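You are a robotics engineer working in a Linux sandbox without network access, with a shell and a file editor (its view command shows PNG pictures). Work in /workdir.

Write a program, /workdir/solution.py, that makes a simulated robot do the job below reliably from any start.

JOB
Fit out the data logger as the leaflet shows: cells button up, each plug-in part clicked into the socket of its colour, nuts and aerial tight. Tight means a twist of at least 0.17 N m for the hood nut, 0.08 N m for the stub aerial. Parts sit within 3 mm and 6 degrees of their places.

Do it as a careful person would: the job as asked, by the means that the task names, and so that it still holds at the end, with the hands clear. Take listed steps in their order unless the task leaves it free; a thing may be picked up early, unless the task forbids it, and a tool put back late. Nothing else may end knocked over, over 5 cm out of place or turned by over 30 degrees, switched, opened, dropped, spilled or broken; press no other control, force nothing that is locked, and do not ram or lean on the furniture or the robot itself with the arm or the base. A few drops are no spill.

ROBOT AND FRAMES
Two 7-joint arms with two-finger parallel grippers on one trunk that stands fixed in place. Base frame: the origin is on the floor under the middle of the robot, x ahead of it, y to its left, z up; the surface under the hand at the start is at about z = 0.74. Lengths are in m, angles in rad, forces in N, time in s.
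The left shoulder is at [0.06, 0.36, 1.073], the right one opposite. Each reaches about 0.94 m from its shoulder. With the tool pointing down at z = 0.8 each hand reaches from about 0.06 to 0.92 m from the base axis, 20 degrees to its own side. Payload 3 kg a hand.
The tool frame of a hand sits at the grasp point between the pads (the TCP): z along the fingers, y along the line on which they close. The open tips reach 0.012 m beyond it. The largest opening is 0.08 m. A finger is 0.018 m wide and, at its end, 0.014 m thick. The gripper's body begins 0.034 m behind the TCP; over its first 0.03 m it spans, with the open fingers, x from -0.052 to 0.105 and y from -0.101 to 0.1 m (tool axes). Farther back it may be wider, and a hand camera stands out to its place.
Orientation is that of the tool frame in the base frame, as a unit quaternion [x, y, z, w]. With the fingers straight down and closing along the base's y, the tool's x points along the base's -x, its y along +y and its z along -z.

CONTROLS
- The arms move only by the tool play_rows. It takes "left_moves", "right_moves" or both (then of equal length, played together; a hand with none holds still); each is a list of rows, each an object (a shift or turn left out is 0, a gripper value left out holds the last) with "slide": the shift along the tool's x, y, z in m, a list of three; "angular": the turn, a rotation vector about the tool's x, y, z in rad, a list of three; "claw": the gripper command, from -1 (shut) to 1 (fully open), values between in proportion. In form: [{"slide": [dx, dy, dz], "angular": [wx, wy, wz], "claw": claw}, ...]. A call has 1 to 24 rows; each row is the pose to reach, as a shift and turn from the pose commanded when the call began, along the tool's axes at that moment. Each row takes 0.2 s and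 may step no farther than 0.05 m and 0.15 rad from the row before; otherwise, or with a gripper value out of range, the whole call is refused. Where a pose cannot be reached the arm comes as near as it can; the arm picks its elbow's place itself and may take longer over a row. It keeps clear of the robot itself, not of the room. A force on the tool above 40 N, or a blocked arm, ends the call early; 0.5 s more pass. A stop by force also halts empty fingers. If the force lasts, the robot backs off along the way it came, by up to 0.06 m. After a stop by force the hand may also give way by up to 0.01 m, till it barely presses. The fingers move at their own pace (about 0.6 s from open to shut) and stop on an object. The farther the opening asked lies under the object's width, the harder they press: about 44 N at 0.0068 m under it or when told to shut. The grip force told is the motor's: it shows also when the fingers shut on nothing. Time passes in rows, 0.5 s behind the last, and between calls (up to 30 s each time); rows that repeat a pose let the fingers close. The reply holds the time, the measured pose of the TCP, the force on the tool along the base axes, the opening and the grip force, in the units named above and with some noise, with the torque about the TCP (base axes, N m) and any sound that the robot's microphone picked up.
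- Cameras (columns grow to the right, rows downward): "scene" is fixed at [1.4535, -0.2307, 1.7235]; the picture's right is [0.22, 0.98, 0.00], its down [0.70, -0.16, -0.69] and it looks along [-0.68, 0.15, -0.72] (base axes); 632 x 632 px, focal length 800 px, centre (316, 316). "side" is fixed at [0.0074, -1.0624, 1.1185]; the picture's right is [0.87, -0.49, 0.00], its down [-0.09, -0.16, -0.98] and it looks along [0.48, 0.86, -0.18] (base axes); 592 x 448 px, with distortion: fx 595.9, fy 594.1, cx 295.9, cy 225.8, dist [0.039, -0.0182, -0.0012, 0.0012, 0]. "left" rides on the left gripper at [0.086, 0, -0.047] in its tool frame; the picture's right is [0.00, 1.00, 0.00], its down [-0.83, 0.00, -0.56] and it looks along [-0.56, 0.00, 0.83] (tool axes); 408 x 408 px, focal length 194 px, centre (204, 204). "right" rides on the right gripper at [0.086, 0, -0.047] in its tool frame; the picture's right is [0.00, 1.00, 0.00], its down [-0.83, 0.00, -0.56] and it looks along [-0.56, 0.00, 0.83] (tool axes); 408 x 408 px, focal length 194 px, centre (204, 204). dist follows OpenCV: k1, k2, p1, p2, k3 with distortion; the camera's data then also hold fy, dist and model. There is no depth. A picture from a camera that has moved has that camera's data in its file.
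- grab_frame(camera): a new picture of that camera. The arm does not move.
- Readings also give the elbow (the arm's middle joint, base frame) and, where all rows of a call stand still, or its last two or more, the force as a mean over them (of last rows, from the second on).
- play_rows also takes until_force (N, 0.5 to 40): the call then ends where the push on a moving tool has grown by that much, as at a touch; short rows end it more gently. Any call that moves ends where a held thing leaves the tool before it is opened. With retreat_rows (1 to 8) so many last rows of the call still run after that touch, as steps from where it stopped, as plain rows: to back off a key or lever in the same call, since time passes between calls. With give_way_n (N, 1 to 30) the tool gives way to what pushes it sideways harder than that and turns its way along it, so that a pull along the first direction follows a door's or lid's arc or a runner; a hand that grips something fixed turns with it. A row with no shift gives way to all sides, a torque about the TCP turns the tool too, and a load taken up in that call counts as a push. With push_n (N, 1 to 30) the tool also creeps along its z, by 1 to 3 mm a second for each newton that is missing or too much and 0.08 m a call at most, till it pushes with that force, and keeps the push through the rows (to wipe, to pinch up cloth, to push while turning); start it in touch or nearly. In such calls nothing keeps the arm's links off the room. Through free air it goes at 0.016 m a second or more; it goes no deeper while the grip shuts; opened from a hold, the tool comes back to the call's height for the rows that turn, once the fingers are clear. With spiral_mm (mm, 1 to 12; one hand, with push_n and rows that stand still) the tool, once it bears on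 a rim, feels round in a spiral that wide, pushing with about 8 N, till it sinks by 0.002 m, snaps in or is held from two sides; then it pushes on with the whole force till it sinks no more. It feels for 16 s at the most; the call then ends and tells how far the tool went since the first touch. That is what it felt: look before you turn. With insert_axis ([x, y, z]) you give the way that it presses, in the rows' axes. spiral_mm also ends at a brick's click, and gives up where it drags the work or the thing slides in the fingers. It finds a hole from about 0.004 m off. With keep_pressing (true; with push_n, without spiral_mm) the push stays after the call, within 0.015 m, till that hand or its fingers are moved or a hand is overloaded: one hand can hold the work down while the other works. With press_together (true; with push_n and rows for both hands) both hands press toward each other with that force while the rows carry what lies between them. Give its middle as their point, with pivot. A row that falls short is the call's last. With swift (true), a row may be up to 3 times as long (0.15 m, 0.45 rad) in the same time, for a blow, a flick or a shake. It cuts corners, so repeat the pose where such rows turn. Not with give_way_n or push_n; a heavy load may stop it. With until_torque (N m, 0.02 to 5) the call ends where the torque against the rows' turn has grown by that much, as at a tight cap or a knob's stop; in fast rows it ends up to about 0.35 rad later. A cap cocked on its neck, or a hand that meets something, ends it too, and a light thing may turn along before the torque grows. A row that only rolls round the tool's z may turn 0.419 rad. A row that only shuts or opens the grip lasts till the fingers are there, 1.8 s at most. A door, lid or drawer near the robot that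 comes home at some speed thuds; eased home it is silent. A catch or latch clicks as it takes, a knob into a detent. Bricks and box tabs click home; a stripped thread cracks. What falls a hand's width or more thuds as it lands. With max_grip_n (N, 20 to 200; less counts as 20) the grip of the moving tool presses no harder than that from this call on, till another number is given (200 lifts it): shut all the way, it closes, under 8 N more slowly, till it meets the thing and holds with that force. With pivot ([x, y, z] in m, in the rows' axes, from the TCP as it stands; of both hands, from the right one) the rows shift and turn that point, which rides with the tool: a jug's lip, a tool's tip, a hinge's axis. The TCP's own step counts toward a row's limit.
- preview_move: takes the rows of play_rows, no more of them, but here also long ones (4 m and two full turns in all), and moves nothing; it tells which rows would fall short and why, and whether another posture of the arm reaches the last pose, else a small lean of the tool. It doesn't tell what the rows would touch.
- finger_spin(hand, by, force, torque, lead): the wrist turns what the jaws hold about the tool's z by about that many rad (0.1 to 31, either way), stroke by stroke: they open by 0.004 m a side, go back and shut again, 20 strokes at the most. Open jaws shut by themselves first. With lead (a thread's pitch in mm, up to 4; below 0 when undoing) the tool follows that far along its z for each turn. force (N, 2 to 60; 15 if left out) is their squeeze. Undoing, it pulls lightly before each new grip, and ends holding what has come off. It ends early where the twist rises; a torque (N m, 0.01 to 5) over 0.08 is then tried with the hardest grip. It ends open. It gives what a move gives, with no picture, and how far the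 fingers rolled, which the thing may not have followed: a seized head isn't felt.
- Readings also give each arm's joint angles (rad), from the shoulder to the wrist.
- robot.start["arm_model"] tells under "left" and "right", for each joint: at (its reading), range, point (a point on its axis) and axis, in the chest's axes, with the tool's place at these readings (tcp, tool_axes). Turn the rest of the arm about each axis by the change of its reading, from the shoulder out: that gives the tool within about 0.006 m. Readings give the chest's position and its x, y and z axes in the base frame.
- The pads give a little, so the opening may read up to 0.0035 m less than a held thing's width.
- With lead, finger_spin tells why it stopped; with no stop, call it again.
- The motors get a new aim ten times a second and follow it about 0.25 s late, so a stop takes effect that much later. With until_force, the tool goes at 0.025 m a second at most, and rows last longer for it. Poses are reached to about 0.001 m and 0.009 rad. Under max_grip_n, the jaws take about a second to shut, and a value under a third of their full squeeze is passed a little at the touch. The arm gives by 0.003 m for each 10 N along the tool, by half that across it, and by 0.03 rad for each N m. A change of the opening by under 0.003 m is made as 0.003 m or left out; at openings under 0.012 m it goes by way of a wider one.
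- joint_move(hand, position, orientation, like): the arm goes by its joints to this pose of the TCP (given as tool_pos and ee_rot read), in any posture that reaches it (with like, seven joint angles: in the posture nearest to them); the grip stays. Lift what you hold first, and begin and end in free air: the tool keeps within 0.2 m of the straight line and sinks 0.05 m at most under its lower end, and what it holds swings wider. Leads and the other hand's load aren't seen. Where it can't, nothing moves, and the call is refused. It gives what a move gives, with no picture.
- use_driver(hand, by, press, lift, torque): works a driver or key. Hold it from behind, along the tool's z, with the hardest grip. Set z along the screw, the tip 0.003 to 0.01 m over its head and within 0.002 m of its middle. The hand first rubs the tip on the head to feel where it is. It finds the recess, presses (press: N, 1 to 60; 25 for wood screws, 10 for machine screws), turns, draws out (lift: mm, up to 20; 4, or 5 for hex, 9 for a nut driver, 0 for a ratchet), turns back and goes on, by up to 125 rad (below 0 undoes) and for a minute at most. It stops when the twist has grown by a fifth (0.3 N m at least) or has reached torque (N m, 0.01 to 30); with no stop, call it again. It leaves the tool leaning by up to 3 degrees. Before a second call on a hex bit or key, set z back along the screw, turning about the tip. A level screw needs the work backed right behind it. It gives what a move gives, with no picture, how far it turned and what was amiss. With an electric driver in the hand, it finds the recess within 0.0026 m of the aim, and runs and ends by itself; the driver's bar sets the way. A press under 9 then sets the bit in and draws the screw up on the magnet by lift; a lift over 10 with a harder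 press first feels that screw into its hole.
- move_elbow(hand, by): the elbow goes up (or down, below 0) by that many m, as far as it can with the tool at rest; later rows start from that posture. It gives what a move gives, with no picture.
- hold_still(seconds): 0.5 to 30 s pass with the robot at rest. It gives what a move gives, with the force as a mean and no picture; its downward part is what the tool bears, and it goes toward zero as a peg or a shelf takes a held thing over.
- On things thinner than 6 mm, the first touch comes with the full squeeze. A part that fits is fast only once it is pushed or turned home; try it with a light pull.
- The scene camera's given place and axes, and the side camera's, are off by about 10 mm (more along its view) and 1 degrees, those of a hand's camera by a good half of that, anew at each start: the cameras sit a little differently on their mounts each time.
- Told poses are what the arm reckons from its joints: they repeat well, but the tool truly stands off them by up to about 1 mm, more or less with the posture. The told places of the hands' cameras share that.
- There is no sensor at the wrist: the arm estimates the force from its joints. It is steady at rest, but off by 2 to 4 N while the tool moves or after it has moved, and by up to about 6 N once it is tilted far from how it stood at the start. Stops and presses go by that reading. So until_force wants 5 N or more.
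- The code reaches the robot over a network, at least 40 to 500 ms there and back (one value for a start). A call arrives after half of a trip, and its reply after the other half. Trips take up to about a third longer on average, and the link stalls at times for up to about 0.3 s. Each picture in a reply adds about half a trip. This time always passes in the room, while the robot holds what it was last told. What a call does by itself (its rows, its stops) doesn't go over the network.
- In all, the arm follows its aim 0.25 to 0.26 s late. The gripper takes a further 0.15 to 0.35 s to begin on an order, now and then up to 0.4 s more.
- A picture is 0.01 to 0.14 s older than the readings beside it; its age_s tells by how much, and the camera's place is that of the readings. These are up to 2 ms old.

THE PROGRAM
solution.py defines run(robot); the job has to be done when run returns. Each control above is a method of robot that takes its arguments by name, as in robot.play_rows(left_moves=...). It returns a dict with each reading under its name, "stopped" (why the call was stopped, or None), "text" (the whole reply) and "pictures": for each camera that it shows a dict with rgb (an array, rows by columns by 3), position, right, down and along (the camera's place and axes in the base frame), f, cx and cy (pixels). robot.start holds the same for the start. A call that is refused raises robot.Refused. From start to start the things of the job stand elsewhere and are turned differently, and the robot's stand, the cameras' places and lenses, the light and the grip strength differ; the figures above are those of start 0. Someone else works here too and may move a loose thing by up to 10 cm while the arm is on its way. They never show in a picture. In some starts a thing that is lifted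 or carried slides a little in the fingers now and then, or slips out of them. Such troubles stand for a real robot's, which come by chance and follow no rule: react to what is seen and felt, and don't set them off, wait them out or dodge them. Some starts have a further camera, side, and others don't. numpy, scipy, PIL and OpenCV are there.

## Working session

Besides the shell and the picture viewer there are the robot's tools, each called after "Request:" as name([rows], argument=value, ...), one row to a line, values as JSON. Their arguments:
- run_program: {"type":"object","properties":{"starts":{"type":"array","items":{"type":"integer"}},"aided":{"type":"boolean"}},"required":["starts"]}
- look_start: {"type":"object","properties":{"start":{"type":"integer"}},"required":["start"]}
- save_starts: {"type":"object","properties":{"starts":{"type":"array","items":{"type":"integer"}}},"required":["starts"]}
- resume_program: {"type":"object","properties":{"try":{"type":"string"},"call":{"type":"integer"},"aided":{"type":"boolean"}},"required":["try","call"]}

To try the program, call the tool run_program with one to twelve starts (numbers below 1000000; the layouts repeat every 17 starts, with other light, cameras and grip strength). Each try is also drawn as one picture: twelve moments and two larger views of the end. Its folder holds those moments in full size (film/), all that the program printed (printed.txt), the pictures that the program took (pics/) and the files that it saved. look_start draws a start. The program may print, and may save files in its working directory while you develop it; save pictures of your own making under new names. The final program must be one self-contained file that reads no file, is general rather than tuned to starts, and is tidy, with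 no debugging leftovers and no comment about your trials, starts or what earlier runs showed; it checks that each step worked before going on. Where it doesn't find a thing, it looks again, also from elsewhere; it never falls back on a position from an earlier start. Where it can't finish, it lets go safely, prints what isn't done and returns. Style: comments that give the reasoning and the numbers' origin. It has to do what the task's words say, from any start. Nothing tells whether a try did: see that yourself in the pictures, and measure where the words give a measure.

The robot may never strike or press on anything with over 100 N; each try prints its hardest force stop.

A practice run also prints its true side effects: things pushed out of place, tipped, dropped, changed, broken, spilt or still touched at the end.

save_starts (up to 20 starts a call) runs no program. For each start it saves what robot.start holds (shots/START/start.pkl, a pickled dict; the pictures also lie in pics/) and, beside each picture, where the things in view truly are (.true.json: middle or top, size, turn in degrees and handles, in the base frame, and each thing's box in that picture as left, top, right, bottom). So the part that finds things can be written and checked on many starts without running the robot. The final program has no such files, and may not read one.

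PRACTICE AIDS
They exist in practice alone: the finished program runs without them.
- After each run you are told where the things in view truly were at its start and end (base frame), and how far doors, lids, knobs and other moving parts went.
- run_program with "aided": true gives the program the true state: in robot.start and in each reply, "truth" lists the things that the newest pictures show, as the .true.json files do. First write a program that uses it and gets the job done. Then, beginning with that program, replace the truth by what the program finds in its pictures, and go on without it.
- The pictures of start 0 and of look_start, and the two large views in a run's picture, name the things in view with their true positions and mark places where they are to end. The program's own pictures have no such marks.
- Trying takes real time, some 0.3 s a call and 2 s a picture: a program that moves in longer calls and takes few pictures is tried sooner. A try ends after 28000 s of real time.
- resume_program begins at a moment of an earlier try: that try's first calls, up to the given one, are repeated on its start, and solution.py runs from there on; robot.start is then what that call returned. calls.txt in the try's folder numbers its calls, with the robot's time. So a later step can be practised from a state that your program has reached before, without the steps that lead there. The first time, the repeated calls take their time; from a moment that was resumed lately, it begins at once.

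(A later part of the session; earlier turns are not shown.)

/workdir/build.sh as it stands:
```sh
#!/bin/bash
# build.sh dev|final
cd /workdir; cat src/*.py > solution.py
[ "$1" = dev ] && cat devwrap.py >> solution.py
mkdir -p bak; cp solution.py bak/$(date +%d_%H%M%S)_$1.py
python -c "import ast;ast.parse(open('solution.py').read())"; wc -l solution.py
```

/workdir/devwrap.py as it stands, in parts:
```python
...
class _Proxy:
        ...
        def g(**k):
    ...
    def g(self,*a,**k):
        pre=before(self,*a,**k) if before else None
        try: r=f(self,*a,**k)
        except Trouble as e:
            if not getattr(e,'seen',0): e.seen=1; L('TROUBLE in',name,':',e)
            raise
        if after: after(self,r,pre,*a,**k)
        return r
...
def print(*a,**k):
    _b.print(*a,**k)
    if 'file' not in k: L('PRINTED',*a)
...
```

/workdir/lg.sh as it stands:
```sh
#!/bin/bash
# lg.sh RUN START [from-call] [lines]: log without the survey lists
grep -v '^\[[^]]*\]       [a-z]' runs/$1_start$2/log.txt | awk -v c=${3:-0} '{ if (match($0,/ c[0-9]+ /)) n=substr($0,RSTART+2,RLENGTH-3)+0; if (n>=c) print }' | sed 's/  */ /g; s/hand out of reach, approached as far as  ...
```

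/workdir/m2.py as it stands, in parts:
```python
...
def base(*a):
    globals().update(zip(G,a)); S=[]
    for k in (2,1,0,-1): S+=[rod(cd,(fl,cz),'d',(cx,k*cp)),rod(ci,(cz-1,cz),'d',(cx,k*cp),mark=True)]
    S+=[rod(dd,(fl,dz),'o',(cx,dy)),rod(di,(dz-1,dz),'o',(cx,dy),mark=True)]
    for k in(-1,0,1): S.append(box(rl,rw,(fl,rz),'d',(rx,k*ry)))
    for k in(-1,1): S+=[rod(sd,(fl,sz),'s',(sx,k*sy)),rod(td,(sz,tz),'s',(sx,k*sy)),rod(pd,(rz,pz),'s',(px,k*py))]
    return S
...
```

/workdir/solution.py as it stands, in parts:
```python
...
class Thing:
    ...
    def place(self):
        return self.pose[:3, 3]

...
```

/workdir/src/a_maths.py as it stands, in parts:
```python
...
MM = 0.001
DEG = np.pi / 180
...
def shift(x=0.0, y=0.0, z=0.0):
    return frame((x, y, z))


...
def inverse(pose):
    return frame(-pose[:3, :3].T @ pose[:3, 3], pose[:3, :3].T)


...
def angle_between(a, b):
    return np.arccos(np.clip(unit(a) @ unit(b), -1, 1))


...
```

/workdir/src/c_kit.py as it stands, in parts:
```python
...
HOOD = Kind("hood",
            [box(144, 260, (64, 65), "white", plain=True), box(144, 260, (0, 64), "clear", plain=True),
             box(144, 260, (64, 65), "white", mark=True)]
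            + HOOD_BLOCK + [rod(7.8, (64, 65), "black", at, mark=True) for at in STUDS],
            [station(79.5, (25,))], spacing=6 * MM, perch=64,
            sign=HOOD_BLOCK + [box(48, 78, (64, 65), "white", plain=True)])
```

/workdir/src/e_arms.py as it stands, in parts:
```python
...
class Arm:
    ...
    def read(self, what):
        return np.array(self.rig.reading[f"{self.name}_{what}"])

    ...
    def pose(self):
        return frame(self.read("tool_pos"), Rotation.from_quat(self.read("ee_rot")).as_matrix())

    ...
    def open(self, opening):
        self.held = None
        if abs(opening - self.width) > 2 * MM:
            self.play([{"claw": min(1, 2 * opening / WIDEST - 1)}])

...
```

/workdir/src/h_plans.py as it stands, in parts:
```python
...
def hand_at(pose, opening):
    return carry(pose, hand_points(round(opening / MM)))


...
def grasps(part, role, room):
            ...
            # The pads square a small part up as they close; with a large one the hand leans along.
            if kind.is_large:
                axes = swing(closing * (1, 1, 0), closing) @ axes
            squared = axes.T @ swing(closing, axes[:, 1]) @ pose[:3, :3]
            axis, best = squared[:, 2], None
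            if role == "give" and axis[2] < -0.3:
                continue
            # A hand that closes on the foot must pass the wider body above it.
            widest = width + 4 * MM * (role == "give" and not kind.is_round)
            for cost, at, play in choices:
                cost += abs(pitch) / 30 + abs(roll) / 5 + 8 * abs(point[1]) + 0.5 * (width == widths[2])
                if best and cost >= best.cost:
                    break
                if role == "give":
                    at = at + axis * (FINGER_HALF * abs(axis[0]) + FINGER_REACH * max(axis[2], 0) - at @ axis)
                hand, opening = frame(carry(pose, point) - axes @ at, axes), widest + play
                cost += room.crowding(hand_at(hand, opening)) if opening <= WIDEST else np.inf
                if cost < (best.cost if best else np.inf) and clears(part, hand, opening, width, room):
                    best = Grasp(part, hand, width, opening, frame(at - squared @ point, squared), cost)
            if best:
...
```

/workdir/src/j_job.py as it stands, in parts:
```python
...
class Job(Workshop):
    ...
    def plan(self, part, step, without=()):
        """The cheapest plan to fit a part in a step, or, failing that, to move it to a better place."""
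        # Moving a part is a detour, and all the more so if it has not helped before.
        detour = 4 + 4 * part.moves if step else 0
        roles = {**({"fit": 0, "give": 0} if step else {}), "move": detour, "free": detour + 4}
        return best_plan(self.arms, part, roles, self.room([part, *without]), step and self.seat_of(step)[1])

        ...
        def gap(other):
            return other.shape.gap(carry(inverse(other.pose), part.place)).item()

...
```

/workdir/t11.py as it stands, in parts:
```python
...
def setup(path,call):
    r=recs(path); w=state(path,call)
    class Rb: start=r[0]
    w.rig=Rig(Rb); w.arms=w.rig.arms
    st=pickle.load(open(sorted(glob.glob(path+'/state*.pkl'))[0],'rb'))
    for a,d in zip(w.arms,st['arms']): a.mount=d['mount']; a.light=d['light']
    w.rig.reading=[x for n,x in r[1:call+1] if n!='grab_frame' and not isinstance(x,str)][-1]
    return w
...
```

View /workdir/v/a.png

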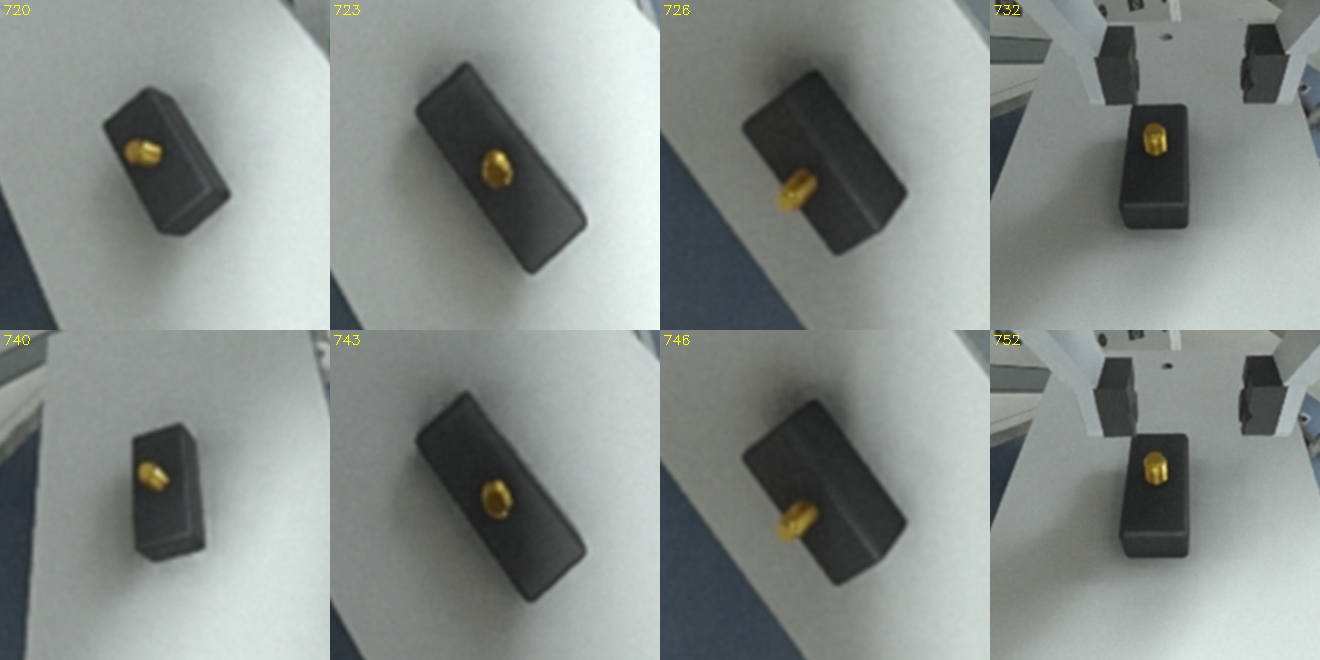

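```bash
cd /workdir && c=$(grep "STEP fuse" runs/020_start66/log.txt | head -1 | sed 's/.* c\([0-9]*\) .*/\1/'); W=200 ./lg.sh 020 66 $c 60 | sed -n '1,/FITTED fuse/p' | cut -c1-260; echo; W=330 ./lg.sh 020 56 575 22 | sed 's/the force on the tool changed by as much as was asked; the commanded pose now lies on the row.s line, as far along as the tool got/touch/'
```

```text
[1525.6 c976 p190] FITTED memory module
[1525.6 c976 p190] STEP fuse cpu 198
[1540.0 c987 p193] inspect 3 fuse [392.6 -95.6 745.1] q 0.51 ERR [-0.4 0.4 -0.9] tilt 90/90 moved 0.3
[1540.0 c987 p193] pick fuse left give cost 3.3/0.3 yaw -94 lean 0 w 8/21 at [393.5 -82.5 752.5]
[1549.1 c992 p194] track fuse moved [ 0.5 -0.7 -0. -0. -0. -0.7] q 0.43 ERR [ 0. -0.3 -1. ] tilt 90/90
[1566.9 c1004 p196] track fuse moved [-0.6 -0.1 -0.5 -0. 0.1 -0. ] q 0.53 ERR [-0.2 -0.8 -0.3] tilt 45/45
[1566.9 c1004 p196] track fuse moved [-0.2 -0.1 -1. -0. 3.3 -0. ] q 0.53 ERR [-0.2 -0.3 -0.2] tilt 48/45
[1575.9 c1010 p196] handed over w 0.0112
[1587.7 c1017 p197] track fuse moved [-1.7 0.1 2.6 0. 0. -0. ] q 0.46 ERR [-0.8 1.5 -2.8] tilt 0/2
[1587.7 c1017 p197] track fuse moved [-1.5 0.1 2.3 0. -1.3 -0. ] q 0.46 ERR [-0.8 1.3 -2.5] tilt 1/2
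[1591.3 c1019 p197] call play_rows {'until_force': 8} -> stopped in row 8 (right hand): the force on the tool changed by as much as was asked; the commanded pose now lies on the row's line, as far alo
[1596.4 c1021 p197] call play_rows {} -> None ['heard: snap'] [621.7 70.4 794.9] F [1.7, 1.9, 0.5] w 0.0114
[1596.4 c1021 p197] push: before [ 0.2 -0. 5.5] after [-2.1 2.6 -4. ] click
[1596.4 c1021 p197] inserted True [-2. 2.6 -4. ]
[1598.4 c1023 p197] FITTED fuse

[ 908.0 c575 p114] handed over w 0.0112
[ 919.9 c582 p115] track red plug moved [-1.1 -0.2 0.6 -0. -0.1 -0.1] q 0.52 ERR [ 0.6 -1.3 -0.9] tilt 0/2
[ 919.9 c582 p115] track red plug moved [-1.3 -0.2 0.6 0. -4.2 -0.1] q 0.51 ERR [ 0.6 -1.5 -0.9] tilt 4/2
[ 923.5 c584 p115] call play_rows {'until_force': 8} -> stopped in row 7 (left hand): touch [] [570.4 164. 804.9] F [0.2, 1.3, 1.6] w 0.0112
[ 927.5 c585 p115] call play_rows {'until_force': 32} -> stopped in row 17 (left hand): touch [] [571.1 163.8 803.6] F [-1.4, 2.6, 2.8] w 0.0114
[ 927.5 c585 p115] push: before [0. 0.1 6.9] after [ 0.7 -0.1 5.6] 
[ 931.6 c586 p115] call play_rows {'until_force': 32} -> stopped in row 17 (left hand): touch [] [571. 163.3 802.7] F [0.4, 0.9, 0.2] w 0.012
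[ 931.6 c586 p115] push: before [ 0.7 -0.1 5.6] after [ 0.6 -0.6 4.7] 
[ 936.6 c588 p115] push: before [0. 0. 4.7] after [ 1.1 -0.4 -3.8] 
[ 936.6 c588 p115] inserted True [ 1.7 -1. -3.8]
[ 939.8 c592 p116] track red plug moved [ 1.8 -0.5 2. 0.3 -1. -0.5] q 0.60 ERR [ 0. -0.7 -0.5] tilt 1/2
[ 939.8 c592 p116] TROUBLE in confirm : the red plug is not home yet
[ 939.8 c592 p116] PRINTED red plug: the red plug is not home yet
[ 939.8 c592 p116] STEP red plug cpu 136
[ 947.6 c596 p116] call play_rows {'until_force': 34} -> None ['heard: snap'] [571.9 162.8 810.9] F [-10.7, 7.4, 33.3] w 0.0
[ 948.4 c597 p116] push: before [0.7 0.8 3. ] after [ 2.1 -0.2 -0. ] click
[ 950.0 c598 p116] FITTED red plug
[ 950.0 c598 p116] STEP radio module cpu 136
[ 967.4 c609 p119] inspect 3 radio module [ 709.8 -101. 755.7] q 0.48 ERR [-1.2 0. -0.3] tilt 90/90 moved 0.8
[ 967.4 c609 p119] pick radio module right move cost 6.8/2.5 yaw -74 lean 0 w 36/45 at [ 709.8 -101. 764.7]
[ 978.9 c615 p120] track radio module moved [ 0.6 -0.2 -0.1 -0. -0. -0.2] q 0.37 ERR [-0.6 -0.1 -0.4] tilt 90/90
[ 993.4 c624 p121] track radio module moved [-0.8 -0.1 -0. -0.1 0.1 0. ] q 0.36 ERR [ 0.7 -0.4 0.1] tilt 90/90
```

```bash
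cd /workdir && ls runs/020_start51/film | head -20; for s in 51 56 58 60 62 63 64 66; do echo "== $s"; grep -E "finger_spin|inserted" runs/020_start$s/log.txt | tail -5 | sed "s/'hand': //; s/the twist at the wrist rose to the torque asked for/TIGHT/; s/, 'lead': 1.0//" | cut -c1-190; done
```

```text
00_0s.png
01_54s.png
02_135s.png
03_215s.png
04_334s.png
05_522s.png
06_810s.png
07_998s.png
08_1229s.png
09_1515s.png
10_1910s.png
11_2269s.png
== 51
[1998.3 c1010 p194]    call finger_spin {'left', 'by': 31, 'force': 28, 'torque': 0.25} -> TIGHT ['fingers rolled: 0.803'] [609.6 -20.3 845.8] F [-0.9, 0.0, -0.5] w 0.0376
[2012.4 c1012 p194]    call finger_spin {'left', 'by': 1, 'force': 45, 'torque': 0.25} -> TIGHT ['fingers rolled: 0.192'] [609.5 -20.8 845.9] F [-1.0, 0.3, 0.6] w 0.0373
[2173.7 c1116 p220]   inserted True [0.  0.2 5.1]
[2245.2 c1117 p220]    call finger_spin {'left', 'by': 31, 'force': 28, 'torque': 0.12} -> TIGHT ['fingers rolled: 18.361'] [609.1  89.2 895.8] F [-0.7, 0.7, 0.8] w 0.0218
[2260.8 c1119 p220]    call finger_spin {'left', 'by': 1, 'force': 45, 'torque': 0.12} -> TIGHT ['fingers rolled: 0.035'] [609.3  88.9 895.6] F [-0.3, -0.7, 0.9] w 0.0218
== 56
[1938.3 c1012 p191]    call finger_spin {'right', 'by': 1, 'force': 45, 'torque': 0.25} -> TIGHT ['fingers rolled: 0.192'] [609.8 -21.5 844.7] F [-1.0, 1.0, -1.4] w 0.0376
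[1980.8 c1045 p197]   inserted True [-0.3  0.3  4.9]
[2044.2 c1046 p197]    call finger_spin {'right', 'by': 31, 'force': 28, 'torque': 0.12} -> None ['fingers rolled: 17.977'] [609.7  89.3 893.7] F [-3.0, 0.6, -1.8] w 0.022
[2063.9 c1048 p197]    call finger_spin {'right', 'by': 31, 'force': 28, 'torque': 0.12} -> TIGHT ['fingers rolled: 0.559'] [609.3  88.8 894. ] F [-3.3, -0.8, -0.8] w 0.0222
[2076.7 c1050 p197]    call finger_spin {'right', 'by': 1, 'force': 45, 'torque': 0.12} -> TIGHT ['fingers rolled: 0.035'] [609.2  89.2 894.1] F [-2.6, -0.4, -1.3] w 0.022
== 58
[1892.7 c971 p177]    call finger_spin {'right', 'by': 31, 'force': 28, 'torque': 0.25} -> TIGHT ['fingers rolled: 1.082'] [ 609.3 -171.4  845.3] F [0.6, 2.7, -0.6] w 0.0376
[1907.1 c973 p177]    call finger_spin {'right', 'by': 1, 'force': 45, 'torque': 0.25} -> TIGHT ['fingers rolled: 0.175'] [ 608.9 -171.5  844.8] F [-0.5, 1.1, -1.8] w 0.0378
[1976.8 c1020 p185]   inserted True [-0.3  0.8  5.5]
[2047.1 c1021 p185]    call finger_spin {'left', 'by': 31, 'force': 28, 'torque': 0.12} -> TIGHT ['fingers rolled: 18.204'] [609.7 -61.  893.7] F [-0.2, 1.1, 1.3] w 0.022
[2062.6 c1023 p185]    call finger_spin {'left', 'by': 1, 'force': 45, 'torque': 0.12} -> TIGHT ['fingers rolled: 0.035'] [609.7 -60.8 893.6] F [0.5, -0.9, -0.5] w 0.022
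== 60
[1682.2 c777 p142]    call finger_spin {'right', 'by': 31, 'force': 28, 'torque': 0.25} -> TIGHT ['fingers rolled: 0.716'] [609.4 -70.7 843.4] F [0.2, 2.1, 1.2] w 0.0377
[1697.0 c779 p142]    call finger_spin {'right', 'by': 1, 'force': 45, 'torque': 0.25} -> TIGHT ['fingers rolled: 0.017'] [609.4 -70.2 843.7] F [-1.7, 0.2, -1.0] w 0.0377
[1772.1 c824 p150]   inserted True [-0.8  1.3  6.3]
[1843.1 c825 p150]    call finger_spin {'left', 'by': 31, 'force': 28, 'torque': 0.12} -> TIGHT ['fingers rolled: 18.186'] [610.   40.9 894.1] F [0.6, 0.6, 1.8] w 0.0221
[1859.5 c827 p150]    call finger_spin {'left', 'by': 1, 'force': 45, 'torque': 0.12} -> TIGHT ['fingers rolled: 0.035'] [609.8  41.2 893.4] F [1.2, 1.8, 0.5] w 0.0221
== 62
[1930.0 c1025 p192]    call finger_spin {'right', 'by': 1, 'force': 45, 'torque': 0.25} -> TIGHT ['fingers rolled: 0.035'] [610.7 -20.4 846.6] F [-0.4, -1.2, 1.1] w 0.0365
[1971.5 c1056 p198]   inserted True [-0.2 -0.1  5.4]
[2034.0 c1057 p198]    call finger_spin {'right', 'by': 31, 'force': 28, 'torque': 0.12} -> None ['fingers rolled: 18.151'] [609.4  89.1 895.3] F [-0.2, -0.5, 2.0] w 0.022
[2052.7 c1059 p198]    call finger_spin {'right', 'by': 31, 'force': 28, 'torque': 0.12} -> TIGHT ['fingers rolled: 0.384'] [609.4  89.  895.5] F [-0.1, -0.3, 0.9] w 0.022
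[2067.2 c1061 p198]    call finger_spin {'right', 'by': 1, 'force': 45, 'torque': 0.12} -> TIGHT ['fingers rolled: 0.035'] [609.5  89.4 895.6] F [-0.4, -0.4, 0.3] w 0.022
== 63
[2046.2 c1021 p191]    call finger_spin {'right', 'by': 31, 'force': 28, 'torque': 0.25} -> TIGHT ['fingers rolled: 1.117'] [709.4 -72.  843.3] F [0.7, -0.5, 1.3] w 0.0367
[2062.3 c1023 p191]    call finger_spin {'right', 'by': 1, 'force': 45, 'torque': 0.25} -> TIGHT ['fingers rolled: 0.017'] [709.1 -72.8 843.7] F [1.1, 0.9, 1.5] w 0.0354
[2135.4 c1069 p199]   inserted True [-0.   0.2  5.7]
[2206.7 c1070 p199]    call finger_spin {'left', 'by': 31, 'force': 28, 'torque': 0.12} -> TIGHT ['fingers rolled: 18.186'] [709.6  39.6 894. ] F [-0.6, -0.1, 0.0] w 0.022
[2222.3 c1072 p199]    call finger_spin {'left', 'by': 1, 'force': 45, 'torque': 0.12} -> TIGHT ['fingers rolled: 0.035'] [709.2  39.5 893.7] F [-0.6, -0.8, -0.4] w 0.022
== 64
[1977.4 c1037 p198]    call finger_spin {'left', 'by': 31, 'force': 28, 'torque': 0.25} -> TIGHT ['fingers rolled: 1.012'] [ 659.2 -119.8  844.9] F [-1.2, -0.9, 0.9] w 0.0378
[1992.0 c1039 p198]    call finger_spin {'left', 'by': 1, 'force': 45, 'torque': 0.25} -> TIGHT ['fingers rolled: 0.035'] [ 658.9 -119.6  844.6] F [0.4, 0.0, 0.1] w 0.0378
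[2128.4 c1116 p211]   inserted True [-0.3  0.5  3. ]
[2203.4 c1117 p211]    call finger_spin {'left', 'by': 31, 'force': 28, 'torque': 0.12} -> TIGHT ['fingers rolled: 17.139'] [660.  -10.1 898.9] F [-0.2, -0.4, 1.1] w 0.0216
[2217.1 c1119 p211]    call finger_spin {'left', 'by': 1, 'force': 45, 'torque': 0.12} -> TIGHT ['fingers rolled: 0.035'] [659.9  -9.9 898.9] F [-1.3, -0.9, 0.6] w 0.0213
== 66
[2127.9 c1162 p222]    call finger_spin {'right', 'by': 31, 'force': 28, 'torque': 0.25} -> TIGHT ['fingers rolled: 0.017'] [659.4 -21.5 844.6] F [1.3, 0.2, -0.7] w 0.0356
[2141.4 c1164 p222]    call finger_spin {'right', 'by': 1, 'force': 45, 'torque': 0.25} -> TIGHT ['fingers rolled: 0.017'] [659.1 -21.6 844.9] F [0.3, -0.9, 0.1] w 0.0367
[2308.7 c1269 p242]   inserted True [-0.2  0.3  5.1]
[2379.4 c1270 p242]    call finger_spin {'left', 'by': 31, 'force': 28, 'torque': 0.12} -> TIGHT ['fingers rolled: 18.361'] [659.2  88.9 892.4] F [0.5, -0.4, -2.0] w 0.0222
[2395.4 c1272 p242]    call finger_spin {'left', 'by': 1, 'force': 45, 'torque': 0.12} -> TIGHT ['fingers rolled: 0.035'] [659.5  88.4 892.5] F [0.3, -1.8, -2.8] w 0.0222
```

```bash
cd /workdir && python - <<'E'
def sub(f,a,b):
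    s=open(f).read(); assert s.count(a)==1,(f,a,s.count(a)); open(f,'w').write(s.replace(a,b))
f='src/h_plans.py'
if 'last 15 mm' not in open(f).read():
    sub(f,'''            widest = width + 4 * MM * (role == "give" and not kind.is_round)
''','''            widest = width + 4 * MM * (role == "give" and not kind.is_round)
            # One that leans along still comes straight down, so over the last 15 mm it drifts sideways.
            widest += 2 * 15 * MM * abs(closing[2]) * kind.is_large
''')
E
sed -n '/^def grasps/,/^def odd_grasps/p' src/h_plans.py; head -12 src/a_maths.py; python -m pyflakes --version; python -m pycodestyle --version
```

```text
def grasps(part, role, room):
    """The grasps in a role that the room leaves free."""
    kind, choices = part.kind, fine_choices(part.kind, role)
    if role == "fit" and part.pose[2, 2] < np.cos((35 if kind.is_large else 10) * DEG):
        return
    # Leaning gives reach and room. The camera keeps the hand from leaning far to its side, and a
    # lean across the jaws turns the part with it, which only the board may need.
    pitches = (0, 15, -15, 30, -25, 40) if role != "fit" or kind.is_large else (0,)
    rolls = (0, 5, -5, 10, -10) if kind is BOARD else (0,)
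    for point, widths in kind.holds[role]:
        for (pose, closing, width), pitch, roll in itertools.product(closings(part, widths), pitches, rolls):
            axes = closing_hand(closing, pitch * DEG, roll * DEG)
            # The pads square a small part up as they close; with a large one the hand leans along.
            if kind.is_large:
                axes = swing(closing * (1, 1, 0), closing) @ axes
            squared = axes.T @ swing(closing, axes[:, 1]) @ pose[:3, :3]
            axis, best = squared[:, 2], None
            if role == "give" and axis[2] < -0.3:
                continue
            # A hand that closes on the foot must pass the wider body above it.
            widest = width + 4 * MM * (role == "give" and not kind.is_round)
            # One that leans along still comes straight down, so over the last 15 mm it drifts sideways.
            widest += 2 * 15 * MM * abs(closing[2]) * kind.is_large
            for cost, at, play in choices:
                cost += abs(pitch) / 30 + abs(roll) / 5 + 8 * abs(point[1]) + 0.5 * (width == widths[2])
                if best and cost >= best.cost:
                    break
                if role == "give":
                    at = at + axis * (FINGER_HALF * abs(axis[0]) + FINGER_REACH * max(axis[2], 0) - at @ axis)
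                hand, opening = frame(carry(pose, point) - axes @ at, axes), widest + play
                cost += room.crowding(hand_at(hand, opening)) if opening <= WIDEST else np.inf
                if cost < (best.cost if best else np.inf) and clears(part, hand, opening, width, room):
                    best = Grasp(part, hand, width, opening, frame(at - squared @ point, squared), cost)
            if best:
                yield best


def odd_grasps(part, room):
import itertools
from contextlib import suppress
from functools import cached_property, lru_cache, partial

import cv2
import numpy as np
from scipy.spatial.transform import Rotation

MM = 0.001
DEG = np.pi / 180
X, Y, Z = np.eye(3)

python3.13: No module named pyflakes
python3.13: No module named pycodestyle
```

View /workdir/runs/020_start64/film.png

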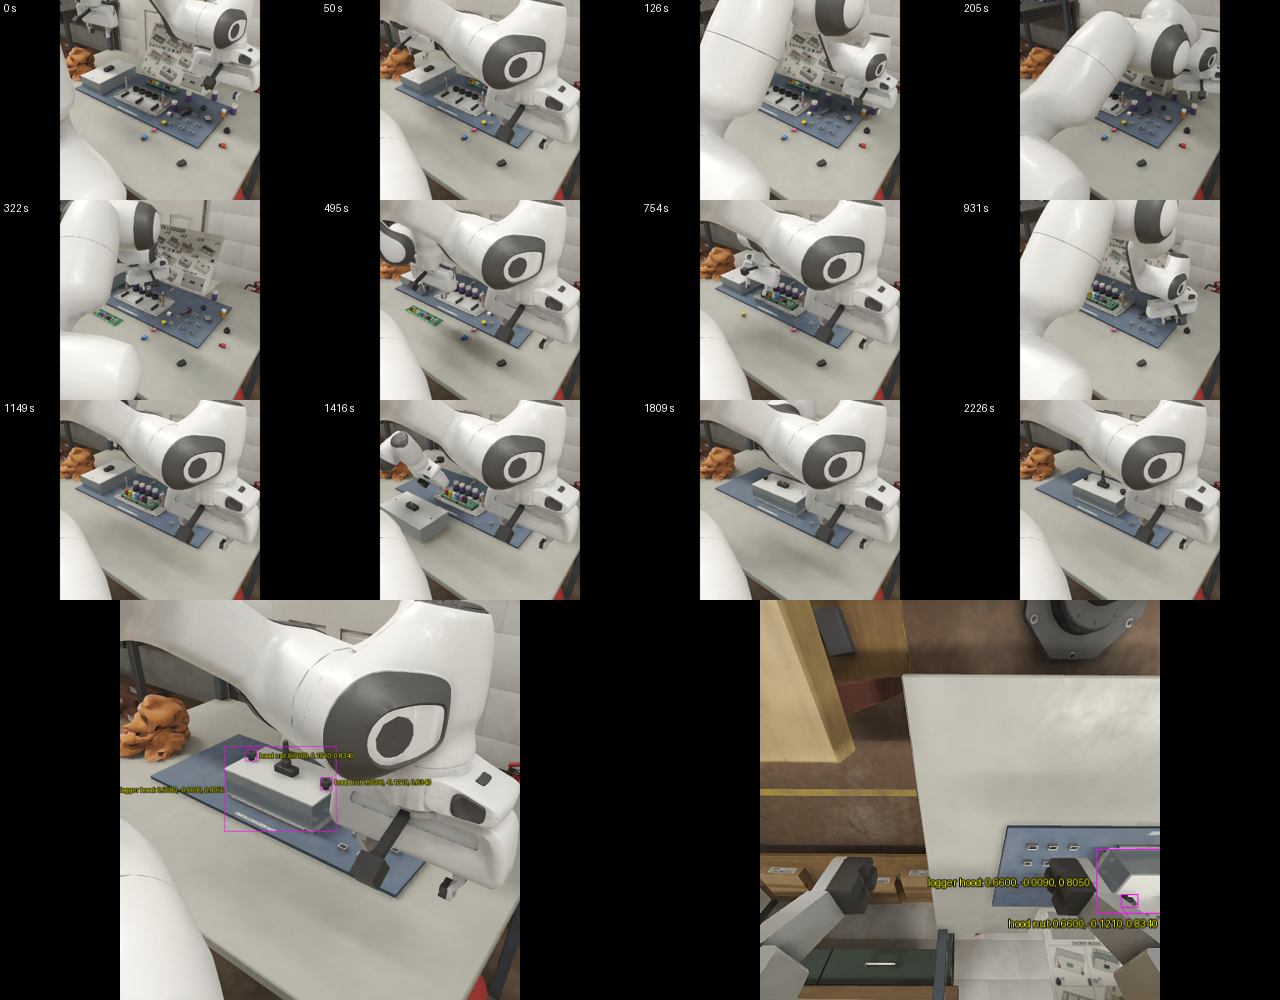

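```bash
cd /workdir && python - <<'E'
f='src/a_maths.py'; s=open(f).read()
if not s.startswith('"""'):
    s='''"""Fits out the data logger as its leaflet shows.

All that the robot knows of the table comes from its two hand cameras, which it first calibrates on
the logger's base. Every part has a small model of coloured solids that is matched to the pictures,
and the same models keep the hands clear of everything else.

Each step takes a close look at its part and picks it up. A part that doesn't stand upright is passed
from one hand to the other to right it, and one that is hemmed in is first moved to a free place. The
part is measured in the fingers, felt into its seat, and pushed or turned home. A click, the twist or
another look confirms the step. After any trouble the robot puts down what it holds and looks again.

Poses are 4 x 4 matrices in the base frame, in metres.
"""

'''+s
    open(f,'w').write(s)
open('build.sh','w').write('''#!/bin/bash
# build.sh dev|final
cd /workdir
python - <<'P'
import glob,re
s=''.join(open(f).read() for f in sorted(glob.glob('src/*.py')))
open('solution.py','w').write(re.sub(r'\\n{4,}','\\n\\n\\n',s))
P
[ "$1" = dev ] && cat devwrap.py >> solution.py
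mkdir -p bak; cp solution.py bak/$(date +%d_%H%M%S)_$1.py
python -c "import ast;ast.parse(open('solution.py').read())"; wc -l solution.py
''')
E
python chk.py; ./build.sh final; grep -nE "#|\"\"\"" solution.py | grep -iE "start|trial|run |earlier|debug|test|tried|todo|xxx" ; grep -nE "open\(|pickle|truth|print\(" solution.py | grep -v "\.open(\|def open"
```

```text
undefined set()
attrs? set()
once []
long 0
2295 solution.py
577:    """Least squares that discounts stray edges; prior and drift hold the unknowns near their start."""
1119:    """The places without those that lie near an earlier one."""
1953:                print(f"{self.todo[0].name}: {trouble}")
1971:                print(f"While clearing the hands: {trouble}")
2292:        print(f"Giving up, as {trouble}. Not done: {', '.join(step.name for step in job.todo)}.")
```

```bash
cd /workdir && cat > t38.py <<'E'
from t11 import *
w=setup('runs/020_start64',726)
hood=[p for p in w.loose if p.kind is HOOD][0]
print(hood.place*1000, angle_between(hood.pose[:3,2],Z)/DEG)
p=w.plan(hood,None); g=p.grasp
print(p.arm.name,p.role,round(p.cost,2),g.width*1000,g.opening*1000)
for h in range(0,26,3):
    pts=hand_at(inverse(hood.pose)@shift(z=h*MM)@g.pose,g.opening); print(h,round(hood.shape.gap(pts).min()*1000,1),end='; ')
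E
python t38.py
```

```text
[682.68  78.02 780.4 ] 18.91260719894225
left move 0.05 25.0 43.57884341153571
0 2.0; 3 4.8; 6 7.7; 9 7.3; 12 6.4; 15 5.4; 18 4.5; 21 6.2; 24 9.0; 
```

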